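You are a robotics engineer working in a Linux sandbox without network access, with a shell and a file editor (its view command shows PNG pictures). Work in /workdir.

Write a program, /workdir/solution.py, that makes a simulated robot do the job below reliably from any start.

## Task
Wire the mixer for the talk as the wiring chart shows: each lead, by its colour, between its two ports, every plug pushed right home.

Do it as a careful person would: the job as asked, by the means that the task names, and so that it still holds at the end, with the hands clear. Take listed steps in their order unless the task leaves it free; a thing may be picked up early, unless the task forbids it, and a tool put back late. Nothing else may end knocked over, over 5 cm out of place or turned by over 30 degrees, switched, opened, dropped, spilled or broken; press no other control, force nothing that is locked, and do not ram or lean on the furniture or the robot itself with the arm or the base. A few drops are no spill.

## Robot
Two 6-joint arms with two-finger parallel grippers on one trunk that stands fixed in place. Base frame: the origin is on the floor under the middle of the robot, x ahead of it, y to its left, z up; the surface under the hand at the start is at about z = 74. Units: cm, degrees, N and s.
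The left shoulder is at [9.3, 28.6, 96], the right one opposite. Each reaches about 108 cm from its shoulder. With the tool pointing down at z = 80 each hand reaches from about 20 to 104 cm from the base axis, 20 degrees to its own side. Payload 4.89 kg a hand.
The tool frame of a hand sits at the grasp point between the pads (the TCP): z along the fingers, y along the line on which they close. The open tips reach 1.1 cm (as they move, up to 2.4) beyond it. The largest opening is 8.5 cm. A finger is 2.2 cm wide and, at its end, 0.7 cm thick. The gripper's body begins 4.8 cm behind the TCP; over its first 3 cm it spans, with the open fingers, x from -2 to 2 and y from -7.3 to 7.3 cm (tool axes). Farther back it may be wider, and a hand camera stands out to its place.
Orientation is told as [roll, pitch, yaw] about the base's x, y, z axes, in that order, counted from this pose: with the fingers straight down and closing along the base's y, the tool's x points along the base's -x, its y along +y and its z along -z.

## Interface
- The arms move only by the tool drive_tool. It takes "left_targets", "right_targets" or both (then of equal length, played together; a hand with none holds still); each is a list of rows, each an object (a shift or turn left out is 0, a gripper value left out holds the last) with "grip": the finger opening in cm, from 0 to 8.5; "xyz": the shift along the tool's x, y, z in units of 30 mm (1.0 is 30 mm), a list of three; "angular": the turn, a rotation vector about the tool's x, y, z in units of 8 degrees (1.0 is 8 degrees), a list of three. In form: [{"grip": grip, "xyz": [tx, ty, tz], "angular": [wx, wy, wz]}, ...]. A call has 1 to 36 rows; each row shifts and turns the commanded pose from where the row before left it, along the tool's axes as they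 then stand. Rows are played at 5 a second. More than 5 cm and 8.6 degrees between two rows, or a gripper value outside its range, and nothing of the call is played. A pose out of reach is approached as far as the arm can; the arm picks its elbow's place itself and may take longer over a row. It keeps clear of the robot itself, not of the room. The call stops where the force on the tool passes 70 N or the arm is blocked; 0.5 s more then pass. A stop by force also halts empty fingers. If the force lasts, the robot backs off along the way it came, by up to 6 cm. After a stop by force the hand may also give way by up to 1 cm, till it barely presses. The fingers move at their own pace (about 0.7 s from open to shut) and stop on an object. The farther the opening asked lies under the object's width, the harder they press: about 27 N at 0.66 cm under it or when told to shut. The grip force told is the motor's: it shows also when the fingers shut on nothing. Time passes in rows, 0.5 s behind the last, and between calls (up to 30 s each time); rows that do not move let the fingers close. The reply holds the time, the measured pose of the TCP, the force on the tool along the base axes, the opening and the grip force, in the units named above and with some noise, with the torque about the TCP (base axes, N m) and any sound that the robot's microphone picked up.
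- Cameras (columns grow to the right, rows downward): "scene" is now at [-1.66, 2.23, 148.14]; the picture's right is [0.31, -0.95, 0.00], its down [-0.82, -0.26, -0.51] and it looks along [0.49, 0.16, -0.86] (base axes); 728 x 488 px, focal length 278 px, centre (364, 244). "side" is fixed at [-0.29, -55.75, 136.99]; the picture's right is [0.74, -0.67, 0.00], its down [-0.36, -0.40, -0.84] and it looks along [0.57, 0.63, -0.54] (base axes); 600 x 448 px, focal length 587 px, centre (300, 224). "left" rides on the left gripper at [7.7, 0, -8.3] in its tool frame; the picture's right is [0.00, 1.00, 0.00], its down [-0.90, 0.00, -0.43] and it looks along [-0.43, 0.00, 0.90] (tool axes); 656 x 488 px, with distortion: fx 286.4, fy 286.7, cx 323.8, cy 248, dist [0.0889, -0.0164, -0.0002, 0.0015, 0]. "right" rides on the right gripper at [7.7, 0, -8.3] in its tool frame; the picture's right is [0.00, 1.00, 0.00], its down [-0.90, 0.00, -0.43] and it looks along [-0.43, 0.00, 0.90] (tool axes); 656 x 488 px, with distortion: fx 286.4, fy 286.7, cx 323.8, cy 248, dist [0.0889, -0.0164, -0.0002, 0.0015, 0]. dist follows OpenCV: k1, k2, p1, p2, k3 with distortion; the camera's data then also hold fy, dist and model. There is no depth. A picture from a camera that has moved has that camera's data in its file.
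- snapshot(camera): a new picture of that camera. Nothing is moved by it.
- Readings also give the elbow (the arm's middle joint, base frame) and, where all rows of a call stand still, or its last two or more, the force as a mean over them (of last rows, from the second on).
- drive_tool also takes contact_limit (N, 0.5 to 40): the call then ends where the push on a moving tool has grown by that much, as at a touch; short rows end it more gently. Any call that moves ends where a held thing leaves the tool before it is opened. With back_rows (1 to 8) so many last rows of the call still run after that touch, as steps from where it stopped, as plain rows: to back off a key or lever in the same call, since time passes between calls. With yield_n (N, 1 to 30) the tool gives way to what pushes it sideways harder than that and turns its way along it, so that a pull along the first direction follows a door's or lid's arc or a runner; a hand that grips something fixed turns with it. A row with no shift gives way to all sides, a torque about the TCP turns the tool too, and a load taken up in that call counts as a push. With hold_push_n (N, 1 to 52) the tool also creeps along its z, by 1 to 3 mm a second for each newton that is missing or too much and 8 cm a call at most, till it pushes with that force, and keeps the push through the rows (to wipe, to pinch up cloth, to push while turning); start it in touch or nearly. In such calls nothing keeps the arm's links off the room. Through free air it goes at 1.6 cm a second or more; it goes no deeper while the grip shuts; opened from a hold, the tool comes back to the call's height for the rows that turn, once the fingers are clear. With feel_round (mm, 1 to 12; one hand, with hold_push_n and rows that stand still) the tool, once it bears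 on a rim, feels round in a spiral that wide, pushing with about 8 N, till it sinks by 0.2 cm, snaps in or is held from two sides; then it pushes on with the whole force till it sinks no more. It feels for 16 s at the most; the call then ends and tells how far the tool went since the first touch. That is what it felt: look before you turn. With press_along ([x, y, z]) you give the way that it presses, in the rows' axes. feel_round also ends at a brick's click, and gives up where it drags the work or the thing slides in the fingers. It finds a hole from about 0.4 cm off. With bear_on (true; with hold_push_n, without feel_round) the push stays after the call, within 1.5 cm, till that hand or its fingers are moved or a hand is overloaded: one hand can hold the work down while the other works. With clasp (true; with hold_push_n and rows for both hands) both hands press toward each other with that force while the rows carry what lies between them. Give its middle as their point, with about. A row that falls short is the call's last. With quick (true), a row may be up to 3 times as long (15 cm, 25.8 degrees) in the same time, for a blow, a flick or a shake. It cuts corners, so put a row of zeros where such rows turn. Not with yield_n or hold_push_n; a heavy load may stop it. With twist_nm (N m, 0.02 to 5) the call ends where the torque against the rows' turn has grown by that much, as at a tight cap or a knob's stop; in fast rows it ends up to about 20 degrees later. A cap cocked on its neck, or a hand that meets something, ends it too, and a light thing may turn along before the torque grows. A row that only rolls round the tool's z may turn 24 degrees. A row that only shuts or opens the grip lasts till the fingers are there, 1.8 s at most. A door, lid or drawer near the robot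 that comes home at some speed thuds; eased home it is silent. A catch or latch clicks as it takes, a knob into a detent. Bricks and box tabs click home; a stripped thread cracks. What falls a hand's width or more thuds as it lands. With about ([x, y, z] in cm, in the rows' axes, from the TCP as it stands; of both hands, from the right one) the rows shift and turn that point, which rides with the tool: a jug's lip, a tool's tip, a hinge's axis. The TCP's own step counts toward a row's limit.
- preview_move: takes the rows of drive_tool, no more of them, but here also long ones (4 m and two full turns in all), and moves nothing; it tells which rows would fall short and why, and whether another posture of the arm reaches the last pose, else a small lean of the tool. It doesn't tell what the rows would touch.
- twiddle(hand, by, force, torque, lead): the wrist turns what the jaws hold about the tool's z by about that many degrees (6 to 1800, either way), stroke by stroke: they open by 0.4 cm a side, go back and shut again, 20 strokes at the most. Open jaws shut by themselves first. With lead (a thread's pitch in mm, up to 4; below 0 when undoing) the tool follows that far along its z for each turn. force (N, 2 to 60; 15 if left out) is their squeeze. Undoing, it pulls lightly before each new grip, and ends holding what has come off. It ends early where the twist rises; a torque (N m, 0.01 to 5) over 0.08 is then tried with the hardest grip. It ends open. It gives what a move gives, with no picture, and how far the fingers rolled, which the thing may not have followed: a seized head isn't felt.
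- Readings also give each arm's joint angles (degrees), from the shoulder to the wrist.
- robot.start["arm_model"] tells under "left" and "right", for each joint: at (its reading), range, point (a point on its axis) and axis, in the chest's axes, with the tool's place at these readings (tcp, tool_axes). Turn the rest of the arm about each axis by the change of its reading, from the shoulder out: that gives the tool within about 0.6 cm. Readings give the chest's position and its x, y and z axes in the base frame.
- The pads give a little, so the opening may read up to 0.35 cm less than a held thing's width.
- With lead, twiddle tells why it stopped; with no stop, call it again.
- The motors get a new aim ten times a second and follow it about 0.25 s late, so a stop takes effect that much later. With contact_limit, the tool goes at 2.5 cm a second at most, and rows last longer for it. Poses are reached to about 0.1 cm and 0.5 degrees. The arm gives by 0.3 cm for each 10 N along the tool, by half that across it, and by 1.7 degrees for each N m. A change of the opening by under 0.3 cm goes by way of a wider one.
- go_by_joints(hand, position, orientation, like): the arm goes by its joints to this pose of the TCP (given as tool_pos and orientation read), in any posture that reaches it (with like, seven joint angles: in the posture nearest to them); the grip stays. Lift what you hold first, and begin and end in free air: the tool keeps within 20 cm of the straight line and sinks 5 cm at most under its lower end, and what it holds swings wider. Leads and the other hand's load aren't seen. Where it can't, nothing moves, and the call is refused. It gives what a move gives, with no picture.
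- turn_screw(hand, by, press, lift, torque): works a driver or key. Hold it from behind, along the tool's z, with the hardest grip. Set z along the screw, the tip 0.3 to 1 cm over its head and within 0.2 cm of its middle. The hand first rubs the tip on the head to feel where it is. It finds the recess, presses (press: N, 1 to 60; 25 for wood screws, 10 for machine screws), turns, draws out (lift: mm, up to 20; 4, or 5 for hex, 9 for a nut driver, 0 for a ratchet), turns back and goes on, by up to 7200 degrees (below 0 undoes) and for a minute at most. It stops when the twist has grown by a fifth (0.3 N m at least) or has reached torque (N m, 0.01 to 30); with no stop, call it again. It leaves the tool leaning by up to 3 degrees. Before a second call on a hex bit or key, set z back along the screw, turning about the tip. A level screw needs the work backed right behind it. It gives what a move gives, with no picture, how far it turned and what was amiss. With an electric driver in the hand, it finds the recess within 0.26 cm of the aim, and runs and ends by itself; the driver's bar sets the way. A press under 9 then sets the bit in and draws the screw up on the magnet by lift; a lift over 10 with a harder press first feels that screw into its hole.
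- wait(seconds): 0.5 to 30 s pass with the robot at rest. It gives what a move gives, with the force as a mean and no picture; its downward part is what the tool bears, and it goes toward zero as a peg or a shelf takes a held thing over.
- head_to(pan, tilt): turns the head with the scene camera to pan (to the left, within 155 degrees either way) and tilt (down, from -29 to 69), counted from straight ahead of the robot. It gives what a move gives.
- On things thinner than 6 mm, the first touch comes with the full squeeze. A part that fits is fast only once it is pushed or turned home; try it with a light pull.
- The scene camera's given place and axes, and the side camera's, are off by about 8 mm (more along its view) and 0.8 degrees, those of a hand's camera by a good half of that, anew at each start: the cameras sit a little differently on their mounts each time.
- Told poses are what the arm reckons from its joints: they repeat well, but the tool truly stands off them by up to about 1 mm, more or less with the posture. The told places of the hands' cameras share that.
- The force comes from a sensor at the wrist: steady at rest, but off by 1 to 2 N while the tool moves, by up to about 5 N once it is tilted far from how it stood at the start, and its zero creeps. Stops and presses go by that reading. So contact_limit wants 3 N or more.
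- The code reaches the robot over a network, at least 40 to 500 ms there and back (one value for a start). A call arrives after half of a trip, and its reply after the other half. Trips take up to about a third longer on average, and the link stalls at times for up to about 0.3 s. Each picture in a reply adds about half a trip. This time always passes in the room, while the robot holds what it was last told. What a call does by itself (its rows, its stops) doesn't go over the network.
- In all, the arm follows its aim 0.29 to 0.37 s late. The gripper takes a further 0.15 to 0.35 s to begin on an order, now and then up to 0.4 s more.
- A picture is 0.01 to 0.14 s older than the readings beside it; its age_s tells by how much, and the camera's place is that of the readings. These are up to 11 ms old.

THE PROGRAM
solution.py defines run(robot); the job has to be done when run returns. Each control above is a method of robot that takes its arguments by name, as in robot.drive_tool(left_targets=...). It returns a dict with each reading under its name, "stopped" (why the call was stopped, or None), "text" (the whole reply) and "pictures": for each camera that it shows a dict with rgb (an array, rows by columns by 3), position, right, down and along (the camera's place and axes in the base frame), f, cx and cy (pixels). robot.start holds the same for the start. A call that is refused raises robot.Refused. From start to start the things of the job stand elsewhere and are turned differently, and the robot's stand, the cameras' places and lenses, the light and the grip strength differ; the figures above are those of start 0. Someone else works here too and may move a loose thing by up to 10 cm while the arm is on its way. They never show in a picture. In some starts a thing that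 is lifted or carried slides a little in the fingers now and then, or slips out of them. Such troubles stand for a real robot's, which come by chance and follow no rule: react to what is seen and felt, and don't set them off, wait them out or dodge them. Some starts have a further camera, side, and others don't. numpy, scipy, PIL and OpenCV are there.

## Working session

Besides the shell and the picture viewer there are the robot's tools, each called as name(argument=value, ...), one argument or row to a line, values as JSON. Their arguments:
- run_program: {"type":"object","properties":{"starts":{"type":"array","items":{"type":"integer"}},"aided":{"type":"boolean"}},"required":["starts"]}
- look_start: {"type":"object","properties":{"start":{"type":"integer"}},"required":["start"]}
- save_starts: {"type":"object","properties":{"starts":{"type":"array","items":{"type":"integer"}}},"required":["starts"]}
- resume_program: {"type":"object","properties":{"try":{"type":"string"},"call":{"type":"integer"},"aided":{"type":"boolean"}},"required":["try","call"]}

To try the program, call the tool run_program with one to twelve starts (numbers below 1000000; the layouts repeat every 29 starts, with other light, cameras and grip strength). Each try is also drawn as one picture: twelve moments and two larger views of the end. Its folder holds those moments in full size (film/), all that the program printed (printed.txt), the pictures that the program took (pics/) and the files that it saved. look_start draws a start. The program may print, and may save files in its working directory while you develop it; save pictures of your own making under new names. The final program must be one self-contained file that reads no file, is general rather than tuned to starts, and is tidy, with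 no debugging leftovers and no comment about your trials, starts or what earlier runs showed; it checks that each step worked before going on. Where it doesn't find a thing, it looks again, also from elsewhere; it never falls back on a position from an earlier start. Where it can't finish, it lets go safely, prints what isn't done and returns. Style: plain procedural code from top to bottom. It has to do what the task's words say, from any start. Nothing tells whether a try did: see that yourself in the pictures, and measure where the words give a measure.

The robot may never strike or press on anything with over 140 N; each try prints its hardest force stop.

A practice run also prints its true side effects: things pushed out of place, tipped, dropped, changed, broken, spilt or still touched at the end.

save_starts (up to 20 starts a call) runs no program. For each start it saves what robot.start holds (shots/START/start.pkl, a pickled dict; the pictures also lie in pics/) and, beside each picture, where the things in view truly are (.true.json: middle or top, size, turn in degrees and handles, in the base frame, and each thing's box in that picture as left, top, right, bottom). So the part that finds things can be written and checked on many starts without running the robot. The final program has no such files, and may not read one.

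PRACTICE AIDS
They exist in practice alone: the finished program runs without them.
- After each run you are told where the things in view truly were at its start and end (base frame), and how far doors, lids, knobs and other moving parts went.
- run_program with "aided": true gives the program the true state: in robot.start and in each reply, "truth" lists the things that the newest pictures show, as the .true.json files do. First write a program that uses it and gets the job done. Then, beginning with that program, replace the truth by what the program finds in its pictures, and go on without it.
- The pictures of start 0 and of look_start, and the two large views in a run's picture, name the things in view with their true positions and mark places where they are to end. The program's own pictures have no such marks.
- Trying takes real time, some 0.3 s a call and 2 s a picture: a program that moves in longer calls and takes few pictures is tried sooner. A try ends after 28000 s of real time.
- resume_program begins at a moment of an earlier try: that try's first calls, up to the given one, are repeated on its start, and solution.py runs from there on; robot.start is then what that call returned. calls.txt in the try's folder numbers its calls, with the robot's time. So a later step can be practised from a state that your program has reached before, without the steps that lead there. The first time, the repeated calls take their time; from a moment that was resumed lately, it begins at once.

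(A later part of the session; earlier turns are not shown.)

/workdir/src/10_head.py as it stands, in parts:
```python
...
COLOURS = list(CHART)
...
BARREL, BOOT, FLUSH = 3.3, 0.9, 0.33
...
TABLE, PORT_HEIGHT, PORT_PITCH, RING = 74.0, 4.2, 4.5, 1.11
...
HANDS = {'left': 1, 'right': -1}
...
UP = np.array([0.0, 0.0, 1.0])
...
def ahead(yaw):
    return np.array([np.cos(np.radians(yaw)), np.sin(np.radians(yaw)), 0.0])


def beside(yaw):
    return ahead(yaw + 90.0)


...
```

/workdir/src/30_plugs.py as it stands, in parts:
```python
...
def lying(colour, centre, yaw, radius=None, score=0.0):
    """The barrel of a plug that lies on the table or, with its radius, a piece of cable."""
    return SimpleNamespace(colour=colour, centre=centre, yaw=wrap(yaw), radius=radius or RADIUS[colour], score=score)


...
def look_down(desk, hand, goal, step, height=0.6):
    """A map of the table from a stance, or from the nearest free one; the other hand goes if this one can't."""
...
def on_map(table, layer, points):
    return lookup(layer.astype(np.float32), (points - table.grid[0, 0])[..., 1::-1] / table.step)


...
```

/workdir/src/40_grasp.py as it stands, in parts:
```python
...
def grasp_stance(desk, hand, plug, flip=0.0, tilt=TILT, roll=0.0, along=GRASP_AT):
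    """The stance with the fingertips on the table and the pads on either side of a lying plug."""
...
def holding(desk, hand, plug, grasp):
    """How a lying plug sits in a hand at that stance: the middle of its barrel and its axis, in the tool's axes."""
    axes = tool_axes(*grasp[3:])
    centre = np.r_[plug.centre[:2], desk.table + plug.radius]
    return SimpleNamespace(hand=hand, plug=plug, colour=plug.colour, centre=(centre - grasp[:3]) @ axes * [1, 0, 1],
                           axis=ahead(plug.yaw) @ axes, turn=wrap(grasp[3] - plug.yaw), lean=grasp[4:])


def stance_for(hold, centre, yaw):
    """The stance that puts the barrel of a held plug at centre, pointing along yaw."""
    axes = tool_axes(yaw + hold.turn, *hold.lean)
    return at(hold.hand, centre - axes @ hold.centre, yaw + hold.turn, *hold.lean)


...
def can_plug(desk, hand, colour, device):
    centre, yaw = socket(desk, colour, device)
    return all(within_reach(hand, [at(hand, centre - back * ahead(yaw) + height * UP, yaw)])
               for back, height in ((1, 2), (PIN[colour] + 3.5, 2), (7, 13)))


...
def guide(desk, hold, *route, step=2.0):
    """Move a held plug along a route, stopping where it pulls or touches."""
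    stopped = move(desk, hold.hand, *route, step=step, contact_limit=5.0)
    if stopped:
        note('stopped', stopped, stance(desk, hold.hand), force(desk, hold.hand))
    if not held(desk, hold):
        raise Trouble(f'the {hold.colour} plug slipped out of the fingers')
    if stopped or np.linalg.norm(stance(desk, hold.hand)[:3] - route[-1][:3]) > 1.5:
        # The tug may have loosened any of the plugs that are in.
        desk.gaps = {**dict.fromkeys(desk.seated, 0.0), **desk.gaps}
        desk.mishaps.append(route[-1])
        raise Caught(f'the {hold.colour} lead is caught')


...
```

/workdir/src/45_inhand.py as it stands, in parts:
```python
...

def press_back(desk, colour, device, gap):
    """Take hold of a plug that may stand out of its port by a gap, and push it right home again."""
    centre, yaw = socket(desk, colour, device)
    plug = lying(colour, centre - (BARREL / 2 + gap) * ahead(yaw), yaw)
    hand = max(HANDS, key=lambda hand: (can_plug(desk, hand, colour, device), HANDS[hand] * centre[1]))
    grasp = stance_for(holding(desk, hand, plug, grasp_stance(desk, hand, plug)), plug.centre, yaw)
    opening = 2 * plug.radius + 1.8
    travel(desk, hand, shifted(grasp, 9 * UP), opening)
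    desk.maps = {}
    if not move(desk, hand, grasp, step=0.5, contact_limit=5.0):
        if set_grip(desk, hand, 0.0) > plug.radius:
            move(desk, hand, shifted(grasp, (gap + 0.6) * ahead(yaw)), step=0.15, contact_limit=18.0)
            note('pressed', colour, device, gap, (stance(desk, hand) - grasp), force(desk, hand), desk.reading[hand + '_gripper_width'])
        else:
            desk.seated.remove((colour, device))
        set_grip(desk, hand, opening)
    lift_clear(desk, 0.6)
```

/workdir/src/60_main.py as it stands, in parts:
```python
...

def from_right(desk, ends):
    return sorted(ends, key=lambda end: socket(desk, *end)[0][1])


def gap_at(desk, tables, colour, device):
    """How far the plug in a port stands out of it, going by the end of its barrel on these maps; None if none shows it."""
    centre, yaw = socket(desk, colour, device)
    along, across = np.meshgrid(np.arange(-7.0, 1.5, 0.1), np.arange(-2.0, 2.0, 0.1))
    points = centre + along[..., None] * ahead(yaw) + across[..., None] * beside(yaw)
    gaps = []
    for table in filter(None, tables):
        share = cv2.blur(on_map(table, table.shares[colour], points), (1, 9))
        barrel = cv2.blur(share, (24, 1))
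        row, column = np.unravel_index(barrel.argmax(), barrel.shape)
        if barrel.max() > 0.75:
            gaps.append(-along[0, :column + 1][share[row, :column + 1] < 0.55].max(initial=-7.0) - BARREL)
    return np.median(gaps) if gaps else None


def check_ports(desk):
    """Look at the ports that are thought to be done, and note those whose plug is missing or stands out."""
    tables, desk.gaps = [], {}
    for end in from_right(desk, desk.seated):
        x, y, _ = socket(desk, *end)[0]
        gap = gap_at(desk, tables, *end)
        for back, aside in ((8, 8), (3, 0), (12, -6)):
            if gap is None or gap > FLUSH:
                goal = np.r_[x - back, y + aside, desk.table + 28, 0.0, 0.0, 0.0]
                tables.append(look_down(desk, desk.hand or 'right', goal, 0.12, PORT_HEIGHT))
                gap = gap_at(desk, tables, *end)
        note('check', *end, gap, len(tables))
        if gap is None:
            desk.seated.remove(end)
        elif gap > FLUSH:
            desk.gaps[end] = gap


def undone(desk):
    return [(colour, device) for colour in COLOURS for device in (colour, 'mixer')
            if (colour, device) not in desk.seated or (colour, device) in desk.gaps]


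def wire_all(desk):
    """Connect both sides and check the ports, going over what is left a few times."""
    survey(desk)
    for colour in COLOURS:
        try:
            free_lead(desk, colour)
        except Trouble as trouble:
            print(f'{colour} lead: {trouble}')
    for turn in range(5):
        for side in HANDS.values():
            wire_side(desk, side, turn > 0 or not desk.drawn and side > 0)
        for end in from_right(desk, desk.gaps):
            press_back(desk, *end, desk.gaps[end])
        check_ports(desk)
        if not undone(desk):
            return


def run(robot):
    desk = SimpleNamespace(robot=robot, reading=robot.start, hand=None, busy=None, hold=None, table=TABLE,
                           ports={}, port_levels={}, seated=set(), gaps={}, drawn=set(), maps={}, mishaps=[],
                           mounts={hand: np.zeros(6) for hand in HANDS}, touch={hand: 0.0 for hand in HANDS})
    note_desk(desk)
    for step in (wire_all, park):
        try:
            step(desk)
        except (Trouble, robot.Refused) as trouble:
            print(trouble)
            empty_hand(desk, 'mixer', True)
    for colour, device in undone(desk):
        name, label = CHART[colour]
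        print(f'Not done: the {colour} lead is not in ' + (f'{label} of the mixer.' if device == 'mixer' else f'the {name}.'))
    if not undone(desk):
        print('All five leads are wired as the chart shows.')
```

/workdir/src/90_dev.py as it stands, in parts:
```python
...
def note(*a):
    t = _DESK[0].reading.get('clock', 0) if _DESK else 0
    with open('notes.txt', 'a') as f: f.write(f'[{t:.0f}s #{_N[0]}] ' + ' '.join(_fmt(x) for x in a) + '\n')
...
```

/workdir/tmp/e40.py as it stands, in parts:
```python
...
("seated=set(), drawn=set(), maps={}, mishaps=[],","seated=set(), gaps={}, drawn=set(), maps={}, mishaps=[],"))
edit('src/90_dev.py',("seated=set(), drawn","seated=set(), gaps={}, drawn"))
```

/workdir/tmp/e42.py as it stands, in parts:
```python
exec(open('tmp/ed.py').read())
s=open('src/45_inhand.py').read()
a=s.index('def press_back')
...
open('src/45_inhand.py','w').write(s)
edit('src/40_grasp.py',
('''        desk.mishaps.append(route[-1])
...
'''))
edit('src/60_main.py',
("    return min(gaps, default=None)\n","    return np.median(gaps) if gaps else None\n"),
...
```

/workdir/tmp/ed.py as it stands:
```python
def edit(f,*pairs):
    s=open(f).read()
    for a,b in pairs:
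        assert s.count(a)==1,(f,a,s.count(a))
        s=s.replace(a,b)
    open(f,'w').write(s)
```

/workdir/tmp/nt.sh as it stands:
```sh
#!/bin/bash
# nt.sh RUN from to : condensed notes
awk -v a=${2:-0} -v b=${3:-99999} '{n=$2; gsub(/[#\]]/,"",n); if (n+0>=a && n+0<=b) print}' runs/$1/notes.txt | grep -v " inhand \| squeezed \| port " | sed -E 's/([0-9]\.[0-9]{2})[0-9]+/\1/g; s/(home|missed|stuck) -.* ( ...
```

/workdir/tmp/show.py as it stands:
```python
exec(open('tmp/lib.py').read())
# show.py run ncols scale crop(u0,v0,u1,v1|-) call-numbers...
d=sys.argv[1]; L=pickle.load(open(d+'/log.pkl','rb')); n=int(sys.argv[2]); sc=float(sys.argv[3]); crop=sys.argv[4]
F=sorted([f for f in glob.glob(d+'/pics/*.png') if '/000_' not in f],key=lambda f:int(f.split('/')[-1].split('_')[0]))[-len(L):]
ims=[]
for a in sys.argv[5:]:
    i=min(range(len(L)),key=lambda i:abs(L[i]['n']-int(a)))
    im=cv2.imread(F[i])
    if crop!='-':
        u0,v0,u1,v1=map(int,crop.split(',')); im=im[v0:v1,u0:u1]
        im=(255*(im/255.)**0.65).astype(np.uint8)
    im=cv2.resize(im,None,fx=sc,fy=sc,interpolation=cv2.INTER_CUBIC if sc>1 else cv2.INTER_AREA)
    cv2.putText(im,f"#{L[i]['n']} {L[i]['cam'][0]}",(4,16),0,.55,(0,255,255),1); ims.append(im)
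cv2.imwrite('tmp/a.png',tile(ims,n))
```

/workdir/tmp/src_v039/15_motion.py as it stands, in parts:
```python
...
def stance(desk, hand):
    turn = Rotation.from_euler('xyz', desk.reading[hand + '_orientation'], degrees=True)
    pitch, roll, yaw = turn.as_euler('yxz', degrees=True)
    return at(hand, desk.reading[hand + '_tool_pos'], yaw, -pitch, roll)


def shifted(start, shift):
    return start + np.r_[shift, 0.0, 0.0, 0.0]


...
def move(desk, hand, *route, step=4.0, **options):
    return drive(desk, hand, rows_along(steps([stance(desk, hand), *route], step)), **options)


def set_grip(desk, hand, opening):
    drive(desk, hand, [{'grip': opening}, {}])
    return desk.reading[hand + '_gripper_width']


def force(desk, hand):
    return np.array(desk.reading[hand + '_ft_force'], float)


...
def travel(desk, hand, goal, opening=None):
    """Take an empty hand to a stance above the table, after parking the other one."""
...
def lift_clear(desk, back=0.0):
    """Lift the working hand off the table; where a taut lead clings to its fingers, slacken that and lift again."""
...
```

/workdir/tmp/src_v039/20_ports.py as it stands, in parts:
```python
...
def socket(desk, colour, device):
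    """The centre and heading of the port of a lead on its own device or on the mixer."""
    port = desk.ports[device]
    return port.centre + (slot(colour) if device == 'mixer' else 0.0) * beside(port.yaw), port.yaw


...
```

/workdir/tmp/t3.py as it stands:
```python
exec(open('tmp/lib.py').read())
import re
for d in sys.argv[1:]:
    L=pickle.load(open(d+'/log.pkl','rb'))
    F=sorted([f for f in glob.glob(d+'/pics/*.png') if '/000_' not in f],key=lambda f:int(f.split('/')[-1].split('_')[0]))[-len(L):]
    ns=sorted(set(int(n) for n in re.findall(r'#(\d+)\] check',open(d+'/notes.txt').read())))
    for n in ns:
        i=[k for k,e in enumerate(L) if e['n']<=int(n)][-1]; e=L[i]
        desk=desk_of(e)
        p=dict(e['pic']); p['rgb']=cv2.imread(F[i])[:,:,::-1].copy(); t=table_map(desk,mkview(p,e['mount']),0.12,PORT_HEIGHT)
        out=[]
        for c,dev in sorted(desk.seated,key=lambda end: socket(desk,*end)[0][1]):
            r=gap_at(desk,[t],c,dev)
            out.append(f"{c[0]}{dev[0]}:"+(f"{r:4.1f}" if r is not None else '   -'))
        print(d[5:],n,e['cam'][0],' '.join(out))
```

```bash
cd /workdir; for d in runs/041_*; do echo $d $(grep -c pressed $d/notes.txt) $(grep " check " $d/notes.txt | awk '{printf "%s%s:%.1f ", substr($4,1,1),substr($5,1,1),$6}'); done; grep "{'mixer': (" runs/041_start29158/notes.txt; tmp/nt.sh 041_start29158 100 9999 | grep -v "check\|search" | cut -c1-165
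```

```text
runs/041_start29031 0 ww:-0.1 gg:-0.2 wm:-0.2 gm:-0.1 bm:-0.1 rm:0.0 ym:0.1 bb:0.1 rr:0.1 yy:0.1
runs/041_start29060 0 ww:-0.1 gg:-0.1 wm:-0.2 gm:-0.1 bm:-0.1 rm:0.0 ym:0.0 bb:-0.1 rr:-0.1 yy:0.0
runs/041_start29089 1 ww:-0.2 gg:-0.1 wm:-0.1 gm:0.0 bm:0.1 rm:0.2 ym:0.3 rr:-0.1 yy:0.1 ww:-0.2 gg:-0.1 wm:-0.1 gm:0.1 bm:0.1 rm:0.3 ym:0.4 bb:0.0 rr:0.0 yy:0.1 ww:-0.1 gg:0.0 wm:-0.1 gm:0.1 bm:0.1 rm:0.3 ym:0.2 bb:-0.1 rr:-0.1 yy:0.1
runs/041_start29118 0 ww:-0.3 gg:-0.1 wm:-0.2 gm:-0.1 bm:-0.1 rm:0.0 ym:0.1 bb:-0.2 rr:-0.2 yy:-0.2
runs/041_start29158 2 ww:-0.2 gg:-0.1 wm:-0.2 gm:-0.1 bm:-0.1 rm:0.0 ym:-0.2 bb:-4.7 rr:-0.2 yy:-0.1
runs/041_start29179 0 ww:-0.2 gg:-0.2 wm:-0.2 gm:0.0 bm:0.0 rm:0.1 ym:0.0 bb:0.0 rr:0.1 yy:0.1
runs/041_start29217 0 ww:-0.2 gg:-0.1 wm:-0.2 gm:-0.1 bm:-0.1 rm:0.1 ym:0.0 bb:0.0 rr:0.1 yy:0.3
runs/041_start29258 0 ww:-0.3 gg:-0.2 wm:-0.2 gm:-0.2 bm:-0.2 rm:-0.2 ym:-0.2 bb:-0.2 rr:0.0 yy:0.3
[133s #69] {'mixer': ([60.34, -1.74], -3.4), 'yellow': ([50.84, 36.93], 12.0), 'red': ([61.07, 28.01], 0.0), 'blue': ([58.23, 17.03], 2.0), 'green': ([58.31, -22.6], -0.5), 'white': ([57.77, -36.43], 2.5)}
[250s #119] forward [[66.72, 38.51, 77.62, -100.5, 0.0, -5.0], [66.07, 28.01, 80.62, -100.5, 0.0, -5.0], [38.07, 28.01, 80.62, -100.5, 0.0, -5.0]] 0.64
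[272s #127] pick yellow left [66.72, 38.51, 76.62, -100.5, 0.0, -5.0] above -0.08 gap -0.02 F [0.6, -0.9, 1.3] 7.9 hold [1.46, -0.0, 2.01]
[287s #129] taut [48.03, 28.12, 80.49, -100.78, -0.2, -4.8] [1.4, -1.5, 0.5]
[309s #138] left on place 0.0
[335s #144] down [-0.99, 0.0, 0.45, -0.03, 0.3, 0.19] [1.2, -0.3, -14.1]
[337s #146] down [-0.96, 0.05, 0.42, -0.47, 0.0, 0.09] [3.3, 0.3, -3.7]
[358s #154] lift blue [63.23, 17.21, 92.35, 36.68, 0.0, 0.0] 5.32 [0.1, -0.5, -16.4]
[388s #165] forward [[49.48, 30.22, 77.49, 79.5, 0.0, 0.0], [35.23, 17.03, 80.49, 79.5, 0.0, 0.0]] 2.25
[407s #173] pick yellow left [49.48, 30.22, 76.49, 79.5, 0.0, 0.0] above 0.42 gap 0.48 F [-0.1, -1.0, 0.9] 7.9 hold [-0.17, 0.0, 2.35]
[437s #183] left on place 0.0
[458s #188] down [-0.89, -0.02, 0.51, -0.1, 0.0, 0.2] [0.7, 0.4, -13.2]
[461s #190] down [-0.86, -0.02, 0.5, -0.1, 0.2, 0.2] [2.8, 2.4, -2.4]
[498s #204] inspect blue [47.2, 11.62, 74.65] 159.0 0.93 clean False 0.62
[498s #204] shift blue [47.2, 11.62, 74.65] 159.0 to [46.45, 5.48, 74.65] 159.0
[520s #212] pick blue right [47.38, 11.55, 76.49, 159.0, 0.0, 0.0] above 0.65 gap 0.71 F [0.2, -0.6, -0.2] 12.6 hold [-0.19, 0.0, 2.48]
[548s #224] inspect blue [46.45, 5.28, 74.65] 178.5 1.17 clean False 1.0
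[548s #224] shift blue [46.45, 5.28, 74.65] 178.5 to [46.3, -0.72, 74.65] 178.5
[564s #232] pick blue right [46.65, 5.27, 76.49, 178.5, 0.0, 0.0] above 0.37 gap 0.44 F [0.4, -0.1, 0.7] 7.8 hold [-0.21, -0.0, 2.16]
[602s #246] inspect blue [46.44, -0.72, 74.65] -159.0 1.24 clean True 0.0
[619s #254] pick blue left [47.12, -0.46, 76.69, -159.0, 15.0, 0.0] above -0.09 gap -0.03 F [1.1, -1.0, 1.5] 8.6 hold [-0.21, -0.0, 2.07]
[671s #284] blue blue (0.0, 0.0) home .. -0.02:12(2,8)[15,1] 0.11 SNAP 15
[701s #299] inspect yellow [37.25, 15.6, 74.65] 93.0 1.14 clean True 0.0
[719s #307] pick yellow left [37.29, 14.84, 76.69, 93.0, 15.0, 0.0] above -0.01 gap 0.05 F [-0.5, -1.6, 0.7] 8.1 hold [-0.21, 0.0, 2.24]
[730s #311] stopped  [40.04, 25.35, 86.39, 56.02, 14.9, -0.29] [2.2, -2.7, -1.3]
[730s #311] TROUBLE yellow yellow the yellow lead is caught
[775s #330] drag yellow [36.36, 10.9, 74.27] 126.58 -4.48 [6.38, -9.29, 0.0]
[794s #338] pick yellow left [36.36, 10.9, 76.49, 126.58, 0.0, 0.0] above 0.0 gap 0.06 F [0.4, -0.8, 0.3] 27.5 hold [-0.04, 0.0, 2.24]
[831s #352] inspect yellow [41.44, 5.09, 74.65] 76.5 1.11 clean False 0.86
[831s #352] shift yellow [41.44, 5.09, 74.65] 76.5 to [46.17, 5.5, 74.65] 76.5
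[850s #360] pick yellow left [41.4, 4.9, 76.49, 76.5, 0.0, 0.0] above 0.35 gap 0.44 F [0.4, -1.1, 1.3] 9.4 hold [-0.23, -0.0, 2.29]
[876s #372] inspect yellow [45.72, 5.25, 74.65] 57.0 1.23 clean True 0.0
[895s #380] pick yellow left [45.3, 4.61, 76.69, 57.0, 15.0, 0.0] above -0.02 gap 0.04 F [0.0, -1.3, 0.3] 10.4 hold [-0.2, 0.0, 2.24]
[912s #384] stopped  [43.84, 27.89, 88.84, 25.0, 15.0, 0.0] [1.2, -3.4, -1.0]
[912s #384] TROUBLE yellow yellow the yellow lead is caught
[952s #400] inspect red [32.59, 26.04, 74.65] 96.0 1.17 clean True 0.0
[968s #408] pick red left [32.67, 25.32, 76.69, 96.0, 15.0, 0.0] above -0.02 gap 0.04 F [-0.1, -0.5, -0.1] 8.3 hold [-0.14, 0.0, 2.07]
[1017s #437] red red (0.0, 0.0) home .. -0.20:10(1,6) -0.07 SNAP 9
[1044s #450] inspect yellow [45.17, 5.14, 74.65] 43.5 1.21 clean False 0.05
[1044s #450] shift yellow [45.17, 5.14, 74.65] 43.5 to [47.24, 2.96, 74.65] 43.5
[1063s #458] pick yellow left [45.03, 5.0, 76.49, 43.5, 0.0, 0.0] above 0.01 gap 0.07 F [0.4, -0.5, 1.5] 8.5 hold [-0.24, 0.0, 1.86]
[1087s #469] inspect yellow [46.43, 2.86, 74.65] 49.5 1.19 clean True 0.0
[1106s #477] pick yellow left [45.93, 2.28, 76.69, 49.5, 15.0, 0.0] above 0.0 gap 0.06 F [0.1, -1.5, -0.1] 8.4 hold [-0.14, 0.0, 2.24]
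[1124s #481] stopped  [44.0, 28.07, 88.98, 22.52, 15.4, -0.29] [-0.3, -0.4, -0.3]
[1124s #481] TROUBLE yellow yellow the yellow lead is caught
[1164s #497] drag yellow [46.24, -2.44, 74.27] 144.07 -5.23 [-1.12, -9.94, 0.0]
[1180s #505] pick yellow left [46.24, -2.44, 76.49, -35.93, 0.0, 0.0] above 0.0 gap 0.06 F [0.3, -1.3, 0.5] 29.2 hold [-0.04, 0.0, 2.27]
[1214s #519] inspect yellow [43.92, -9.76, 74.65] 102.0 1.11 clean False 0.44
[1214s #519] shift yellow [43.92, -9.76, 74.65] 102.0 to [46.54, -7.67, 74.65] 102.0
[1234s #527] pick yellow left [43.96, -9.96, 76.49, 102.0, 0.0, 0.0] above 0.33 gap 0.44 F [-0.3, -1.0, 0.6] 8.4 hold [-0.26, 0.0, 2.26]
[1259s #539] inspect yellow [46.12, -7.97, 74.65] 109.5 1.15 clean True 0.0
[1278s #547] pick yellow left [46.37, -8.69, 76.69, 109.5, 15.0, 0.0] above -0.04 gap 0.02 F [0.8, -1.3, 0.5] 10.3 hold [-0.18, 0.0, 2.23]
[1336s #573] yellow yellow (0.0, 0.0) home .. -0.06:9(-1,6) 0.02 SNAP 11
[1363s #589] inspect yellow [56.14, -5.07, 74.65] -69.0 1.07 clean False 0.62
[1363s #589] TROUBLE yellow mixer the yellow plug does not lie where it can be taken
[1394s #607] drag yellow [54.23, 5.38, 74.27] 76.62 -11.01 [-7.06, 7.08, 0.0]
[1412s #615] pick yellow left [54.23, 5.38, 76.49, 76.62, 0.0, 0.0] above 0.03 gap 0.09 F [-0.1, -1.1, 1.1] 28.9 hold [0.02, 0.0, 2.24]
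[1438s #626] inspect yellow [52.19, 2.44, 74.65] -99.0 1.20 clean False 0.85
[1438s #626] shift yellow [52.19, 2.44, 74.65] -99.0 to [47.51, 1.66, 74.65] -99.0
[1455s #634] pick yellow left [52.22, 2.64, 76.49, -99.0, 0.0, 0.0] above 0.38 gap 0.44 F [0.4, -0.8, 1.0] 10.3 hold [-0.19, -0.0, 2.22]
[1480s #646] inspect yellow [47.91, 1.47, 74.65] -111.0 1.21 clean True 0.0
[1498s #654] pick yellow left [48.18, 2.18, 76.69, -111.0, 15.0, 0.0] above -0.02 gap 0.04 F [0.4, -1.1, 1.6] 10.8 hold [-0.14, -0.0, 2.23]
[1533s #674] yellow mixer (0.0, 0.0) home .. -0.29:9(0,7)[17,1] -0.12 SNAP 11
[1558s #687] inspect red [37.17, -11.14, 74.65] -96.0 1.20 clean True 0.0
[1574s #695] pick red right [37.25, -10.43, 76.69, -96.0, 15.0, 0.0] above -0.11 gap -0.05 F [0.3, 0.5, 0.6] 8.0 hold [-0.1, 0.0, 2.07]
[1626s #725] red mixer (0.0, 0.0) home .. -0.06:9(1,7) 0.01 SNAP 13
[1644s #736] inspect blue [53.04, -14.09, 74.65] -87.0 1.14 clean True 0.0
[1661s #744] pick blue right [53.0, -13.37, 76.69, -87.0, 15.0, 0.0] above -0.04 gap 0.02 F [0.8, 0.2, 0.8] 7.9 hold [-0.18, -0.0, 2.06]
[1712s #775] blue mixer (0.0, 0.0) home .. -0.07:9(-0,5) 0.07 SNAP 13
[1762s #805] inspect white [49.52, -20.56, 74.65] -100.5 1.17 clean True 0.0
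[1780s #813] pick white right [49.65, -19.82, 76.69, -100.5, 15.0, 0.0] above 0.01 gap 0.07 F [0.7, 0.2, 0.3] 10.8 hold [-0.2, -0.0, 2.25]
[1807s #817] drawn out [46.2, -64.0, 92.17, -90.2, 15.0, 0.39] None [46.22, -63.98, 92.23, -90.5, 15.2, 0.0]
[1850s #840] white white (0.0, 0.0) home .. -0.18:12(-1,7) 0.04 SNAP 9
[1874s #854] inspect green [42.44, -34.22, 74.65] -91.5 1.15 clean True 0.0
[1889s #862] pick green right [42.46, -33.5, 76.69, -91.5, 15.0, 0.0] above -0.01 gap 0.05 F [0.7, 0.0, 0.0] 7.8 hold [-0.18, 0.0, 2.09]
[1911s #866] drawn out [40.2, -64.06, 92.02, -89.97, 15.1, 0.1] None [40.17, -64.13, 92.07, -89.98, 15.3, -0.29]
[1966s #895] green green (0.0, 0.0) home .. 0.10:8(-1,6)[14,-0] 0.23 SNAP 12
[1985s #906] inspect white [44.58, -16.11, 74.65] 109.5 1.13 clean True 0.0
[2002s #914] pick white right [44.83, -16.83, 76.69, 109.5, 15.0, 0.0] above -0.01 gap 0.05 F [-0.2, 0.0, -0.7] 8.6 hold [-0.28, 0.0, 2.25]
[2043s #938] white mixer (0.0, 0.0) home .. -0.24:12(-1,6) 0.05 SNAP 9
[2063s #949] inspect green [40.36, -15.74, 74.65] 111.0 1.17 clean True 0.0
[2080s #957] pick green right [40.62, -16.41, 76.69, 111.0, 15.0, 0.0] above -0.02 gap 0.04 F [0.8, -0.3, -1.0] 7.3 hold [-0.1, -0.0, 2.05]
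[2129s #987] green mixer (0.0, 0.0) home .. -0.17:9(1,6) 0.01 SNAP 10
[2158s #1000] pressed blue blue 0.0 [0.22, -0.0, -0.02, 0.03, -0.3, 0.0] [-1.1, -0.6, -0.5] 1.4
[2176s #1007] pressed red red 0.0 [0.16, 0.0, 0.0, 0.37, -0.2, -0.1] [-0.6, -0.4, 0.0] 1.4
```

```bash
cd /workdir; grep "^#\(999\|1000\|1007\) " runs/041_start29158/replies.txt | sed -E 's/\| (left|right)_(joint|elbow|wrist|orient)[^|]*//g' | cut -c1-700; grep "check" runs/041_start29158/notes.txt; tmp/nt.sh 041_start29089 100 9999 | grep "TROUBLE\|pressed\|home\|stuck\|missed\|check.*None" | cut -c1-150; python3 tmp/show.py runs/041_start29158 2 0.9 - 1012 1015
```

```text
#999 drive_tool {'left_targets': 2} clock: 2156.0 | left_tool_pos: [55.23, 17.2, 80.21] | left_ft_force: [-0.7, 1.2, 0.1] | left_mean force: [-0.56, 0.33, 0.12] | left_gripper_width: 1.4 | left_grasp_force: 28.6 | right_tool_pos: [29.97, -57.88, 105.16] | right_ft_force: [0.2, -0.5, -0.4] | right_mean force: [0.38, -0.34, -0.37] | right_gripper_width: 2.59 | right_grasp_force: 0.1 | left joints allow a turn about the tool's z of: [190.0, -150.0] | chest position: [-0.01, 0.0, 96.0] | chest axes: [[1.0, 0.0, 0.0], [0.0, 1.0, 0.0], [0.0, 0.0, 1.0]] | head pan, tilt: [-4.2, 56.3]
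#1000 drive_tool {'left_targets': 5, 'contact_limit': 18.0} clock: 2158.2 | left_tool_pos: [55.53, 17.18, 80.17] | left_ft_force: [-1.1, -0.6, -0.5] | left_gripper_width: 1.4 | left_grasp_force: 28.9 | right_tool_pos: [29.97, -57.88, 105.16] | right_ft_force: [0.7, -0.4, -0.3] | right_gripper_width: 2.59 | right_grasp_force: 0.0 | left joints allow a turn about the tool's z of: [190.0, -150.0] | chest position: [0.0, 0.0, 96.0] | chest axes: [[1.0, 0.0, -0.0001], [0.0, 1.0, 0.0], [0.0001, 0.0, 1.0]] | head pan, tilt: [-4.2, 56.3] | stopped in row 5 (left hand): the force on the tool changed by as much as was asked; the commanded pose now lies on the row's line, as far along as the tool got
#1007 drive_tool {'left_targets': 4, 'contact_limit': 18.0} clock: 2176.3 | left_tool_pos: [58.23, 28.9, 80.19] | left_ft_force: [-0.6, -0.4, 0.0] | left_gripper_width: 1.4 | left_grasp_force: 28.9 | right_tool_pos: [29.97, -57.89, 105.16] | right_ft_force: [0.7, -0.4, -0.6] | right_gripper_width: 2.59 | right_grasp_force: 0.0 | left joints allow a turn about the tool's z of: [170.0, -180.0] | chest position: [0.0, 0.0, 96.0] | chest axes: [[1.0, 0.0, -0.0001], [0.0, 1.0, 0.0], [0.0001, 0.0, 1.0]] | head pan, tilt: [-4.2, 56.3] | stopped in row 4 (left hand): the force on the tool changed by as much as was asked; the commanded pose now lies on the row's line, as far along as the tool got
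[2189s #1012] check white white -0.2 1
[2189s #1012] check green green -0.1 1
[2189s #1012] check white mixer -0.2 1
[2189s #1012] check green mixer -0.1 1
[2189s #1012] check blue mixer -0.1 1
[2189s #1012] check red mixer 0.0 1
[2193s #1015] check yellow mixer -0.2 2
[2193s #1015] check blue blue -4.7 2
[2193s #1015] check red red -0.2 2
[2193s #1015] check yellow yellow -0.1 2
[274s #147] red red (0.0, 0.0) home .. -0.24:12(0,5)[-15,-1] -0.02 SNAP 10
[398s #211] yellow yellow (0.0, 0.0) home .. 0.12:9(1,8) 0.14 SNAP 13
[422s #225] TROUBLE blue blue the blue plug does not lie where it can be taken
[462s #245] TROUBLE blue blue the fingers came down on something at the blue plug
[486s #257] TROUBLE blue blue the blue plug does not lie where it can be taken
[527s #277] TROUBLE blue blue the fingers came down on something at the blue plug
[685s #349] TROUBLE yellow mixer the yellow plug is not to be seen from close by
[715s #363] TROUBLE yellow mixer the fingers came down on something at the yellow plug
[759s #384] TROUBLE red mixer the red plug slipped out of the fingers
[872s #449] red mixer (0.0, 0.0) home .. -0.25:9(1,5) -0.08 SNAP 11
[998s #519] blue mixer (0.0, 0.0) home .. -0.25:9(-0,6) -0.08 SNAP 10
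[1136s #600] yellow mixer (0.0, 0.0) home .. 0.46:15(0,2) 0.67 SNAP 17
[1255s #656] green green (0.0, 0.0) home .. -0.18:11(1,7) 0.01 SNAP 13
[1349s #704] white white (0.0, 0.0) home .. -0.06:8(1,7)[21,0] 0.04 SNAP 11
[1433s #749] TROUBLE white mixer the white plug sits askew in the fingers
[1512s #797] white mixer (0.0, 0.0) home .. -0.29:12(1,6) -0.02 SNAP 11
[1581s #835] green mixer (0.0, 0.0) missed .. -1.98:12(-1,2)
[1594s #847] green mixer (0.0, 0.22) missed .. -2.15:9(-3,2)
[1607s #859] green mixer (0.0, -0.22) missed .. -2.07:12(-1,4)
[1623s #872] green mixer (0.2, 0.1) missed .. -2.05:9(-3,1)[12,-7]
[1635s #883] green mixer (-0.2, 0.1) missed .. -2.13:10(0,2)
[1643s #891] green mixer (0.2, -0.12) missed .. -2.87:8(-2,2)[-0.05,0.02]
[1659s #904] green mixer (-0.2, -0.12) missed .. -2.15:9(1,3)
[1667s #911] green mixer (0.0, 0.44) missed .. -3.06:9(0,0)[0.02,-0.06]
[1675s #918] green mixer (0.0, -0.44) missed .. -3.06:10(-0,2)[-0.02,-0.06]
[1676s #919] TROUBLE green mixer the green plug did not go home
[1767s #971] green mixer (0.0, 0.0) home .. -0.25:9(-0,6) -0.10 SNAP 13
[1900s #1050] blue blue (0.0, 0.0) home .. -0.11:10(0,6)[19,1] -0.04 SNAP 13
[1933s #1072] pressed yellow mixer 0.4 [0.18, 0.05, -0.03, 0.34, -0.6, 0.39] [-2.1, 4.1, 0.3] 1.11
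```

View /workdir/tmp/a.png

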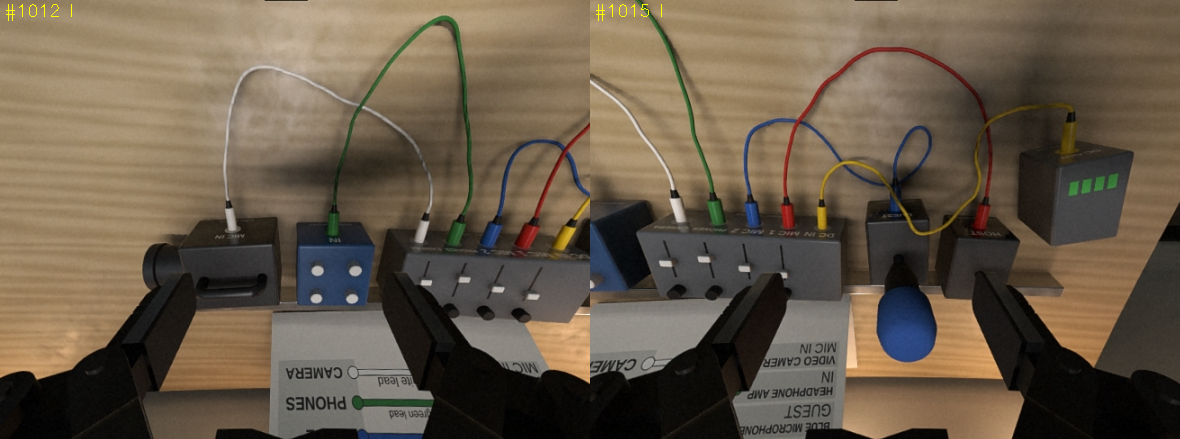

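```bash
cd /workdir; python3 tmp/show.py runs/041_start29158 1 3.2 260,90,656,420 1015
```

```text
(no output)
```

View /workdir/tmp/a.png

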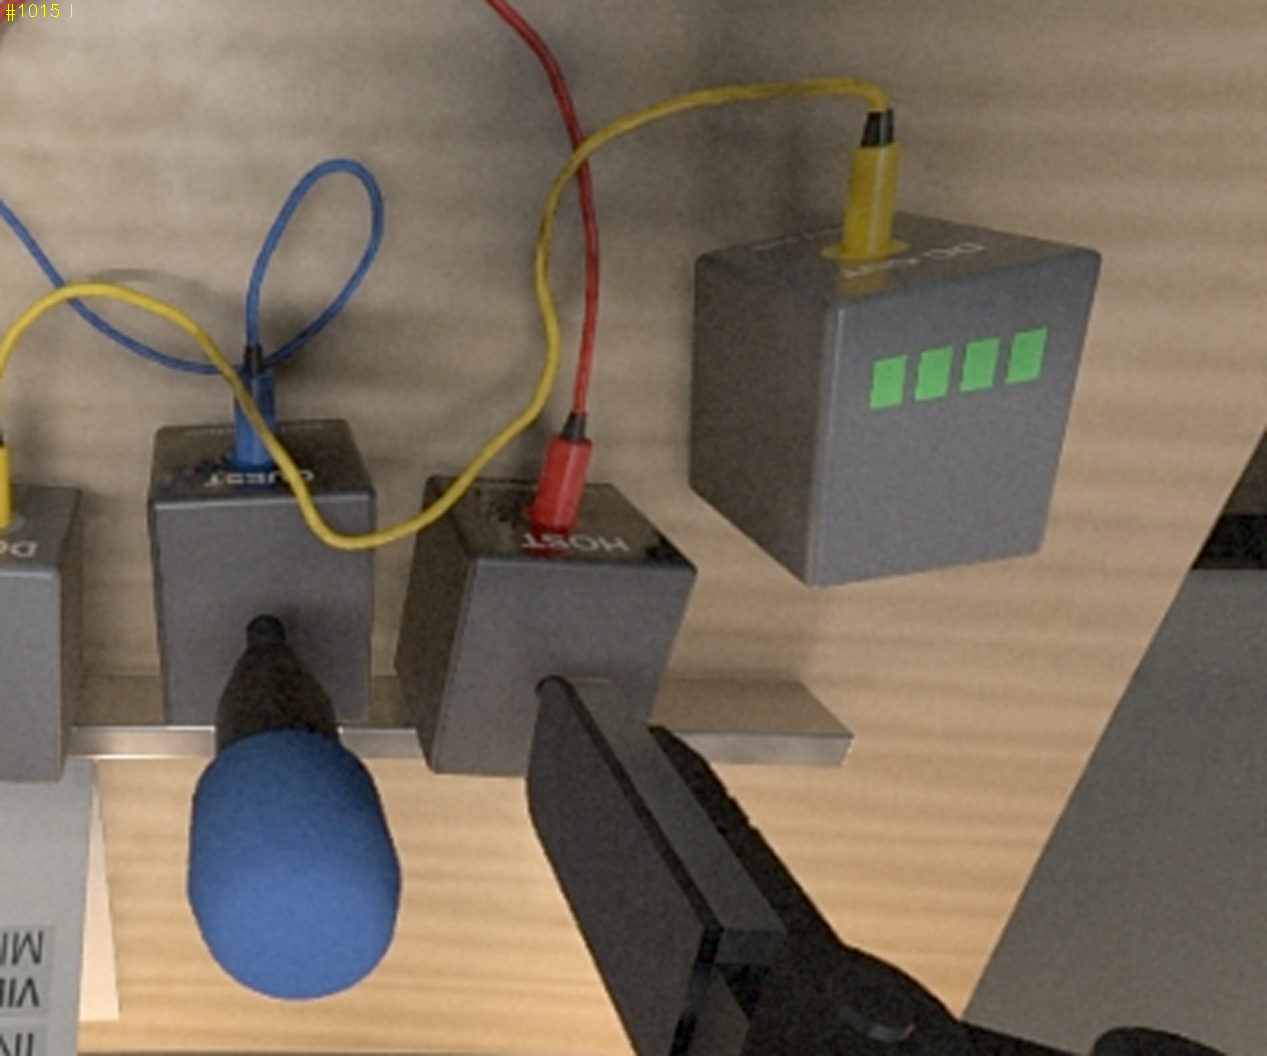

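View /workdir/runs/041_start29158/film/11_2197s.png

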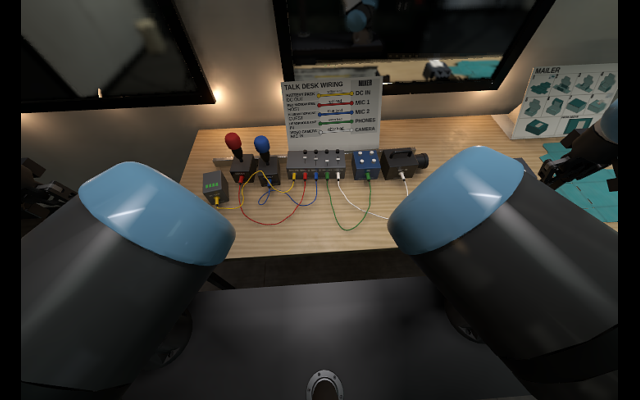

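```bash
cd /workdir; cat > tmp/e43.py <<'E'
exec(open('tmp/ed.py').read())
s=open('src/45_inhand.py').read()
a=s.index('def press_back')
s=s[:a]+'''def press_back(desk, colour, device):
    """Feel whether a plug that is in doubt is still in its port, and push it right home again."""
    (centre, yaw), gap = socket(desk, colour, device), desk.doubts[colour, device]
    plug = lying(colour, centre - (BARREL / 2 + gap) * ahead(yaw), yaw)
    hand = max(HANDS, key=lambda hand: (can_plug(desk, hand, colour, device), HANDS[hand] * centre[1]))
    grasp = stance_for(holding(desk, hand, plug, grasp_stance(desk, hand, plug)), plug.centre, yaw)
    opening = 2 * plug.radius + 1.8
    travel(desk, hand, shifted(grasp, 9 * UP), opening)
    desk.maps = {}
    if not move(desk, hand, grasp, step=0.5, contact_limit=5.0):
        del desk.doubts[colour, device]
        if set_grip(desk, hand, 0.0) > plug.radius:
            move(desk, hand, shifted(grasp, (gap + 0.6) * ahead(yaw)), step=0.15, contact_limit=18.0)
            note('pressed', colour, device, gap, (stance(desk, hand) - grasp), force(desk, hand), desk.reading[hand + '_gripper_width'])
        else:
            desk.seated.remove((colour, device))
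        set_grip(desk, hand, opening)
    lift_clear(desk, 0.6)
'''
open('src/45_inhand.py','w').write(s)
edit('src/40_grasp.py',
("        desk.gaps = {**dict.fromkeys(desk.seated, 0.0), **desk.gaps}\n","        desk.doubts.update(dict.fromkeys(desk.seated, 0.0))\n"))
s=open('src/60_main.py').read()
a=s.index('def from_right'); b=s.index('def wire_all')
s=s[:a]+'''def gap_at(desk, tables, colour, device):
    """How far the plug in a port stands out of it, going by the end of its barrel on these maps; None if none shows it."""
    centre, yaw = socket(desk, colour, device)
    along, across = np.meshgrid(np.arange(-7.0, 1.0, 0.1), np.arange(-2.0, 2.0, 0.1))
    points = centre + along[..., None] * ahead(yaw) + across[..., None] * beside(yaw)
    gaps = []
    for table in filter(None, tables):
        share = cv2.blur(on_map(table, table.shares[colour], points), (1, 9))
        barrel = cv2.blur(share, (24, 1)) * (along < -0.8)
        row, column = np.unravel_index(barrel.argmax(), barrel.shape)
        if barrel.max() > 0.75:
            gaps.append(-along[0, :column + 1][share[row, :column + 1] < 0.55].max(initial=-7.0) - BARREL)
    return np.median(gaps) if gaps else None


def check_ports(desk):
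    """Look at the ports that are thought to be done; a plug that isn't seen, stands out or was tugged is tried by hand."""
    ends, tables = sorted(desk.seated, key=lambda end: socket(desk, *end)[0][1]), []
    for end in ends:
        x, y, _ = socket(desk, *end)[0]
        gap = gap_at(desk, tables, *end)
        for back, aside in ((8, 8), (3, 0), (12, -6)):
            if gap is None or gap > FLUSH:
                goal = np.r_[x - back, y + aside, desk.table + 28, 0.0, 0.0, 0.0]
                tables.append(look_down(desk, desk.hand or 'right', goal, 0.12, PORT_HEIGHT))
                gap = gap_at(desk, tables, *end)
        note('check', *end, gap, len(tables))
        if gap is None or gap > FLUSH:
            desk.doubts[end] = gap or 0.0
    for end in ends:
        if end in desk.doubts:
            press_back(desk, *end)


def undone(desk):
    return [(colour, device) for colour in COLOURS for device in (colour, 'mixer')
            if (colour, device) not in desk.seated or (colour, device) in desk.doubts]


'''+s[b:]
open('src/60_main.py','w').write(s)
edit('src/60_main.py',
('''        for end in from_right(desk, desk.gaps):
            press_back(desk, *end, desk.gaps[end])
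''',''),
("gaps={}, drawn","doubts={}, drawn"))
edit('src/90_dev.py',("gaps={}, drawn","doubts={}, drawn"))
E
python3 tmp/e43.py; grep -n "gaps" src/*.py; python3 tmp/t3.py runs/041_start29158 runs/041_start29089 runs/041_start29217; grep "green mixer (\|inhand green\|port green mixer\|yellow mixer (" runs/041_start29089/notes.txt | cut -c1-330 | sed -n '1,22p'
```

```text
src/60_main.py:98:    gaps = []
src/60_main.py:104:            gaps.append(-along[0, :column + 1][share[row, :column + 1] < 0.55].max(initial=-7.0) - BARREL)
src/60_main.py:105:    return np.median(gaps) if gaps else None
041_start29158 1012 l ww:-0.2 gg:-0.1 wm:-0.2 gm:-0.1 bm:-0.1 rm: 0.0 ym:   - bb:   - rr:   - yy:   -
041_start29158 1015 l ww:   - gg:   - wm:-0.3 gm:-0.2 bm:-0.2 rm:-0.2 ym:-0.2 bb:   - rr:-0.2 yy: 0.0
041_start29089 979 r ww:-0.2 gg:-0.1 wm:-0.1 gm: 0.0 bm: 0.1 rm: 0.2 ym:   - rr:   - yy:   -
041_start29089 982 r ww:   - gg:   - wm:-0.3 gm:-0.1 bm:-0.1 rm: 0.0 ym: 0.3 rr:-0.1 yy: 0.1
041_start29089 1058 l ww:-0.2 gg:-0.1 wm:-0.1 gm: 0.1 bm: 0.1 rm: 0.3 ym:   - bb:   - rr:   - yy:   -
041_start29089 1067 l ww:   - gg:-0.3 wm:-0.3 gm:-0.1 bm: 0.0 rm: 0.1 ym: 0.4 bb: 0.0 rr: 0.0 yy:   -
041_start29089 1077 l ww:-0.1 gg: 0.0 wm:-0.1 gm: 0.1 bm: 0.1 rm: 0.3 ym:   - bb:   - rr:   - yy:   -
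041_start29089 1080 l ww:   - gg:   - wm:-0.3 gm:-0.1 bm: 0.0 rm: 0.1 ym: 0.2 bb:-0.1 rr:-0.1 yy: 0.1
041_start29217 673 r ww:-0.2 gg:-0.1 wm:-0.2 gm:-0.1 bm:-0.1 rm: 0.1 ym:   - bb:   - rr:   - yy:   -
041_start29217 676 r ww:   - gg:   - wm:-0.3 gm:-0.1 bm:-0.1 rm:-0.1 ym: 0.0 bb: 0.0 rr: 0.1 yy: 0.3
[1136s #600] yellow mixer (0.0, 0.0) home -1.56:-0(0,0)[-0.03,-0.08] -1.37:0(-0,-0)[-0.01,0.00] -1.13:-0(-1,0)[0.10,0.01] -1.04:-0(0,0)[-0.02,0.01] -0.86:1(-0,-0)[-0.02,0.02] -0.70:3(0,0)[-0.02,0.00] -0.67:5(0,1) -0.58:5(0,3) -0.56:6(0,3) -0.55:6(1,3) -0.51:7(0,3) -0.48:8(0,4) -0.48:8(0,3) -0.47:8(-0,3) -0.46:11(0,4) -0.42:12(2,
[1232s #634] inhand green right raw [-1.79, -0.0, -2.08, -1.06] clear [0.3400000035762787, 0.2199999988079071] change [-0.02, -0.08, 0.0, 0.78]
[1563s #822] port green mixer [61.17, -1.59, 78.29] 5.94 moved [0.03, 0.01, 0.0]
[1569s #824] inhand green right raw [-1.79, 2.26, -2.6, 1.74] clear [0.33000001311302185, 0.23000000417232513] change [0.06, -0.09, -0.08, 0.51]
[1581s #835] green mixer (0.0, 0.0) missed -3.48:-0(0,0)[0.02,-0.05] -3.28:0(0,-0)[-0.00,0.05] -3.10:-0(0,-1)[0.02,0.03] -2.98:-0(0,0)[-0.02,0.03] -2.77:0(-0,0)[-0.02,-0.00] -2.57:-0(-0,-0) -2.47:-0(-0,-0) -2.17:3(-3,3) -2.16:8(-0,2)[11,-14] -1.98:12(-1,2) turned [-0.48, -0.5, -0.19]
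[1594s #847] green mixer (0.0, 0.22) missed -3.36:-0(0,0)[0.08,0.04] -3.27:-0(-0,-0)[-0.03,0.05] -3.09:1(0,-0)[-0.02,-0.07] -2.98:3(-1,-2)[0.03,-0.06] -2.91:5(0,-2)[0.06,-0.13] -2.62:2(-0,-3) -2.54:2(1,-3)[-13,-2] -2.47:-1(0,-2) -2.20:2(1,-1)[-21,-4] -2.15:9(-3,2) turned [-0.14, 0.9, -0.39]
[1607s #859] green mixer (0.0, -0.22) missed -3.47:-0(0,0)[-0.05,0.02] -3.36:-0(-1,0)[0.05,-0.00] -3.16:0(-1,1)[0.03,-0.01] -3.00:1(-0,0)[-0.06,-0.00] -2.85:3(-1,2)[0.03,0.12] -2.59:-0(-2,3) -2.51:1(-1,1) -2.30:1(-1,1) -2.20:6(-1,2) -2.07:12(-1,4) turned [-0.04, -0.5, 0.39]
[1612s #862] inhand green right raw [-1.8, 2.77, -2.09, 2.11] clear [0.3199999928474426, 0.23000000417232513] change [0.07, -0.08, -0.09, 0.65]
[1623s #872] green mixer (0.2, 0.1) missed -3.39:-0(0,0)[-0.04,0.00] -3.20:1(0,0)[-0.03,-0.00] -3.09:0(-0,0)[0.08,-0.03] -2.90:1(-0,-0)[-0.03,-0.08] -2.87:5(-3,-0)[-0.04,-0.09] -2.63:1(-2,-2) -2.42:2(-2,-2) -2.19:3(-3,-1) -2.05:9(-3,1)[12,-7] turned [-0.78, -0.6, -0.19]
[1635s #883] green mixer (-0.2, 0.1) missed -3.44:-0(0,0)[0.04,-0.04] -3.34:0(-0,-0)[0.03,-0.04] -3.14:1(-1,-0)[0.01,0.06] -2.99:2(1,-0)[0.05,-0.06] -2.90:4(2,-1)[0.13,-0.12] -2.67:3(4,-2)[-12,10] -2.49:2(4,-0)[-13,8] -2.23:1(1,-1) -2.13:10(0,2) turned [-0.01, 0.3, -0.29]
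[1643s #891] green mixer (0.2, -0.12) missed -3.48:-0(0,0)[-0.01,0.02] -3.25:0(-0,0)[0.00,0.04] -3.17:0(0,1)[-0.01,-0.07] -2.99:2(-1,0)[0.05,0.01] -2.94:5(-1,1)[-0.00,0.02] -2.87:8(-2,2)[-0.05,0.02] turned [-0.01, -0.1, -0.29]
[1648s #894] inhand green right raw [-2.24, 2.76, -2.6, 2.09] clear [0.33000001311302185, 0.23999999463558197] change [0.07, -0.1, -0.09, 0.65]
[1659s #904] green mixer (-0.2, -0.12) missed -3.43:-0(0,0)[-0.09,-0.01] -3.34:0(-1,0)[0.00,-0.02] -3.12:-0(-1,-0)[-0.00,-0.02] -2.96:1(1,-1)[0.06,0.05] -2.83:2(3,1)[0.13,0.05] -2.58:1(3,2)[14,3] -2.42:2(4,0) -2.18:2(2,-1) -2.15:9(1,3) turned [-0.34, -0.5, 0.39]
[1667s #911] green mixer (0.0, 0.44) missed -3.42:-0(0,0)[0.04,0.02] -3.30:-0(-0,-1)[-0.00,0.02] -3.12:0(-0,-1)[-0.00,-0.00] -3.06:3(1,0)[0.00,-0.00] -3.06:9(0,0)[0.02,-0.06] turned [0.21, -0.4, -0.19]
[1675s #918] green mixer (0.0, -0.44) missed -3.51:-0(0,0)[0.01,-0.06] -3.28:1(-0,-0)[-0.00,0.05] -3.20:-0(0,0)[-0.03,0.02] -3.07:4(0,1)[-0.01,-0.05] -3.06:10(-0,2)[-0.02,-0.06] turned [0.21, -0.4, -0.19]
[1736s #946] port green mixer [61.14, -1.58, 78.29] -0.84 moved [-0.03, 0.0, 0.0]
[1742s #948] inhand green right raw [-1.8, 1.75, -2.09, 0.7] clear [0.33000001311302185, 0.25] change [0.03, -0.08, -0.06, 0.88]
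[1767s #971] green mixer (0.0, 0.0) home -3.49:-0(0,0)[0.08,0.03] -3.27:1(1,-0)[-0.03,0.01] -3.10:0(0,0)[-0.02,-0.00] -3.00:0(0,0)[-0.03,0.02] -2.79:0(1,0)[-0.02,-0.00] -2.59:1(-0,-0) -2.43:1(0,-0) -2.18:-0(0,0) -1.92:3(-0,1) -1.61:4(-2,1) -1.36:3(-2,1) -1.24:5(-1,0) -1.16:8(0,1) -1.08:11(-1,3)[-13,-6] -0.83:9(-0,2) -0.81:8(-0,2
```

```bash
cd /workdir; python3 - <<'E'
import glob,re,ast,numpy as np
dm=[];dd=[]
for d in sorted(glob.glob('runs/03[2-9]_*')+glob.glob('runs/041_*')):
    try: t=open(d+'/notes.txt').read()
    except: continue
    m=re.search(r"\{'mixer': \(.*",t)
    if not m: continue
    P={k:v[1] for k,v in ast.literal_eval(m.group(0)).items()}
    for c,dev,y,mv in re.findall(r"port (\w+) (\w+) \[.*?\] ([-\d.]+) moved (\[.*?\])",t):
        dy=float(y)-P[dev]; mv=np.linalg.norm(ast.literal_eval(mv))
        (dm if dev=='mixer' else dd).append((round(dy,1),round(mv,2),d[5:],c))
print(len(dm),len(dd))
print('mixer',np.percentile([abs(x[0]) for x in dm],[50,90,95,99]),[x for x in dm if abs(x[0])>1.8])
print('dev',np.percentile([abs(x[0]) for x in dd],[50,90,95,99]),[x for x in dd if abs(x[0])>2.4])
E
```

```text
146 144
mixer [0.1   0.4   0.575 2.165] [(3.2, np.float64(13.61), '039_start928002', 'green'), (5.8, np.float64(0.03), '041_start29089', 'green')]
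dev [0.3   0.97  1.555 3.485] [(3.7, np.float64(0.04), '034_start232', 'yellow'), (-3.2, np.float64(0.02), '034_start237', 'yellow'), (2.8, np.float64(0.03), '034_start282', 'yellow'), (-4.0, np.float64(0.81), '041_start29158', 'red')]
```

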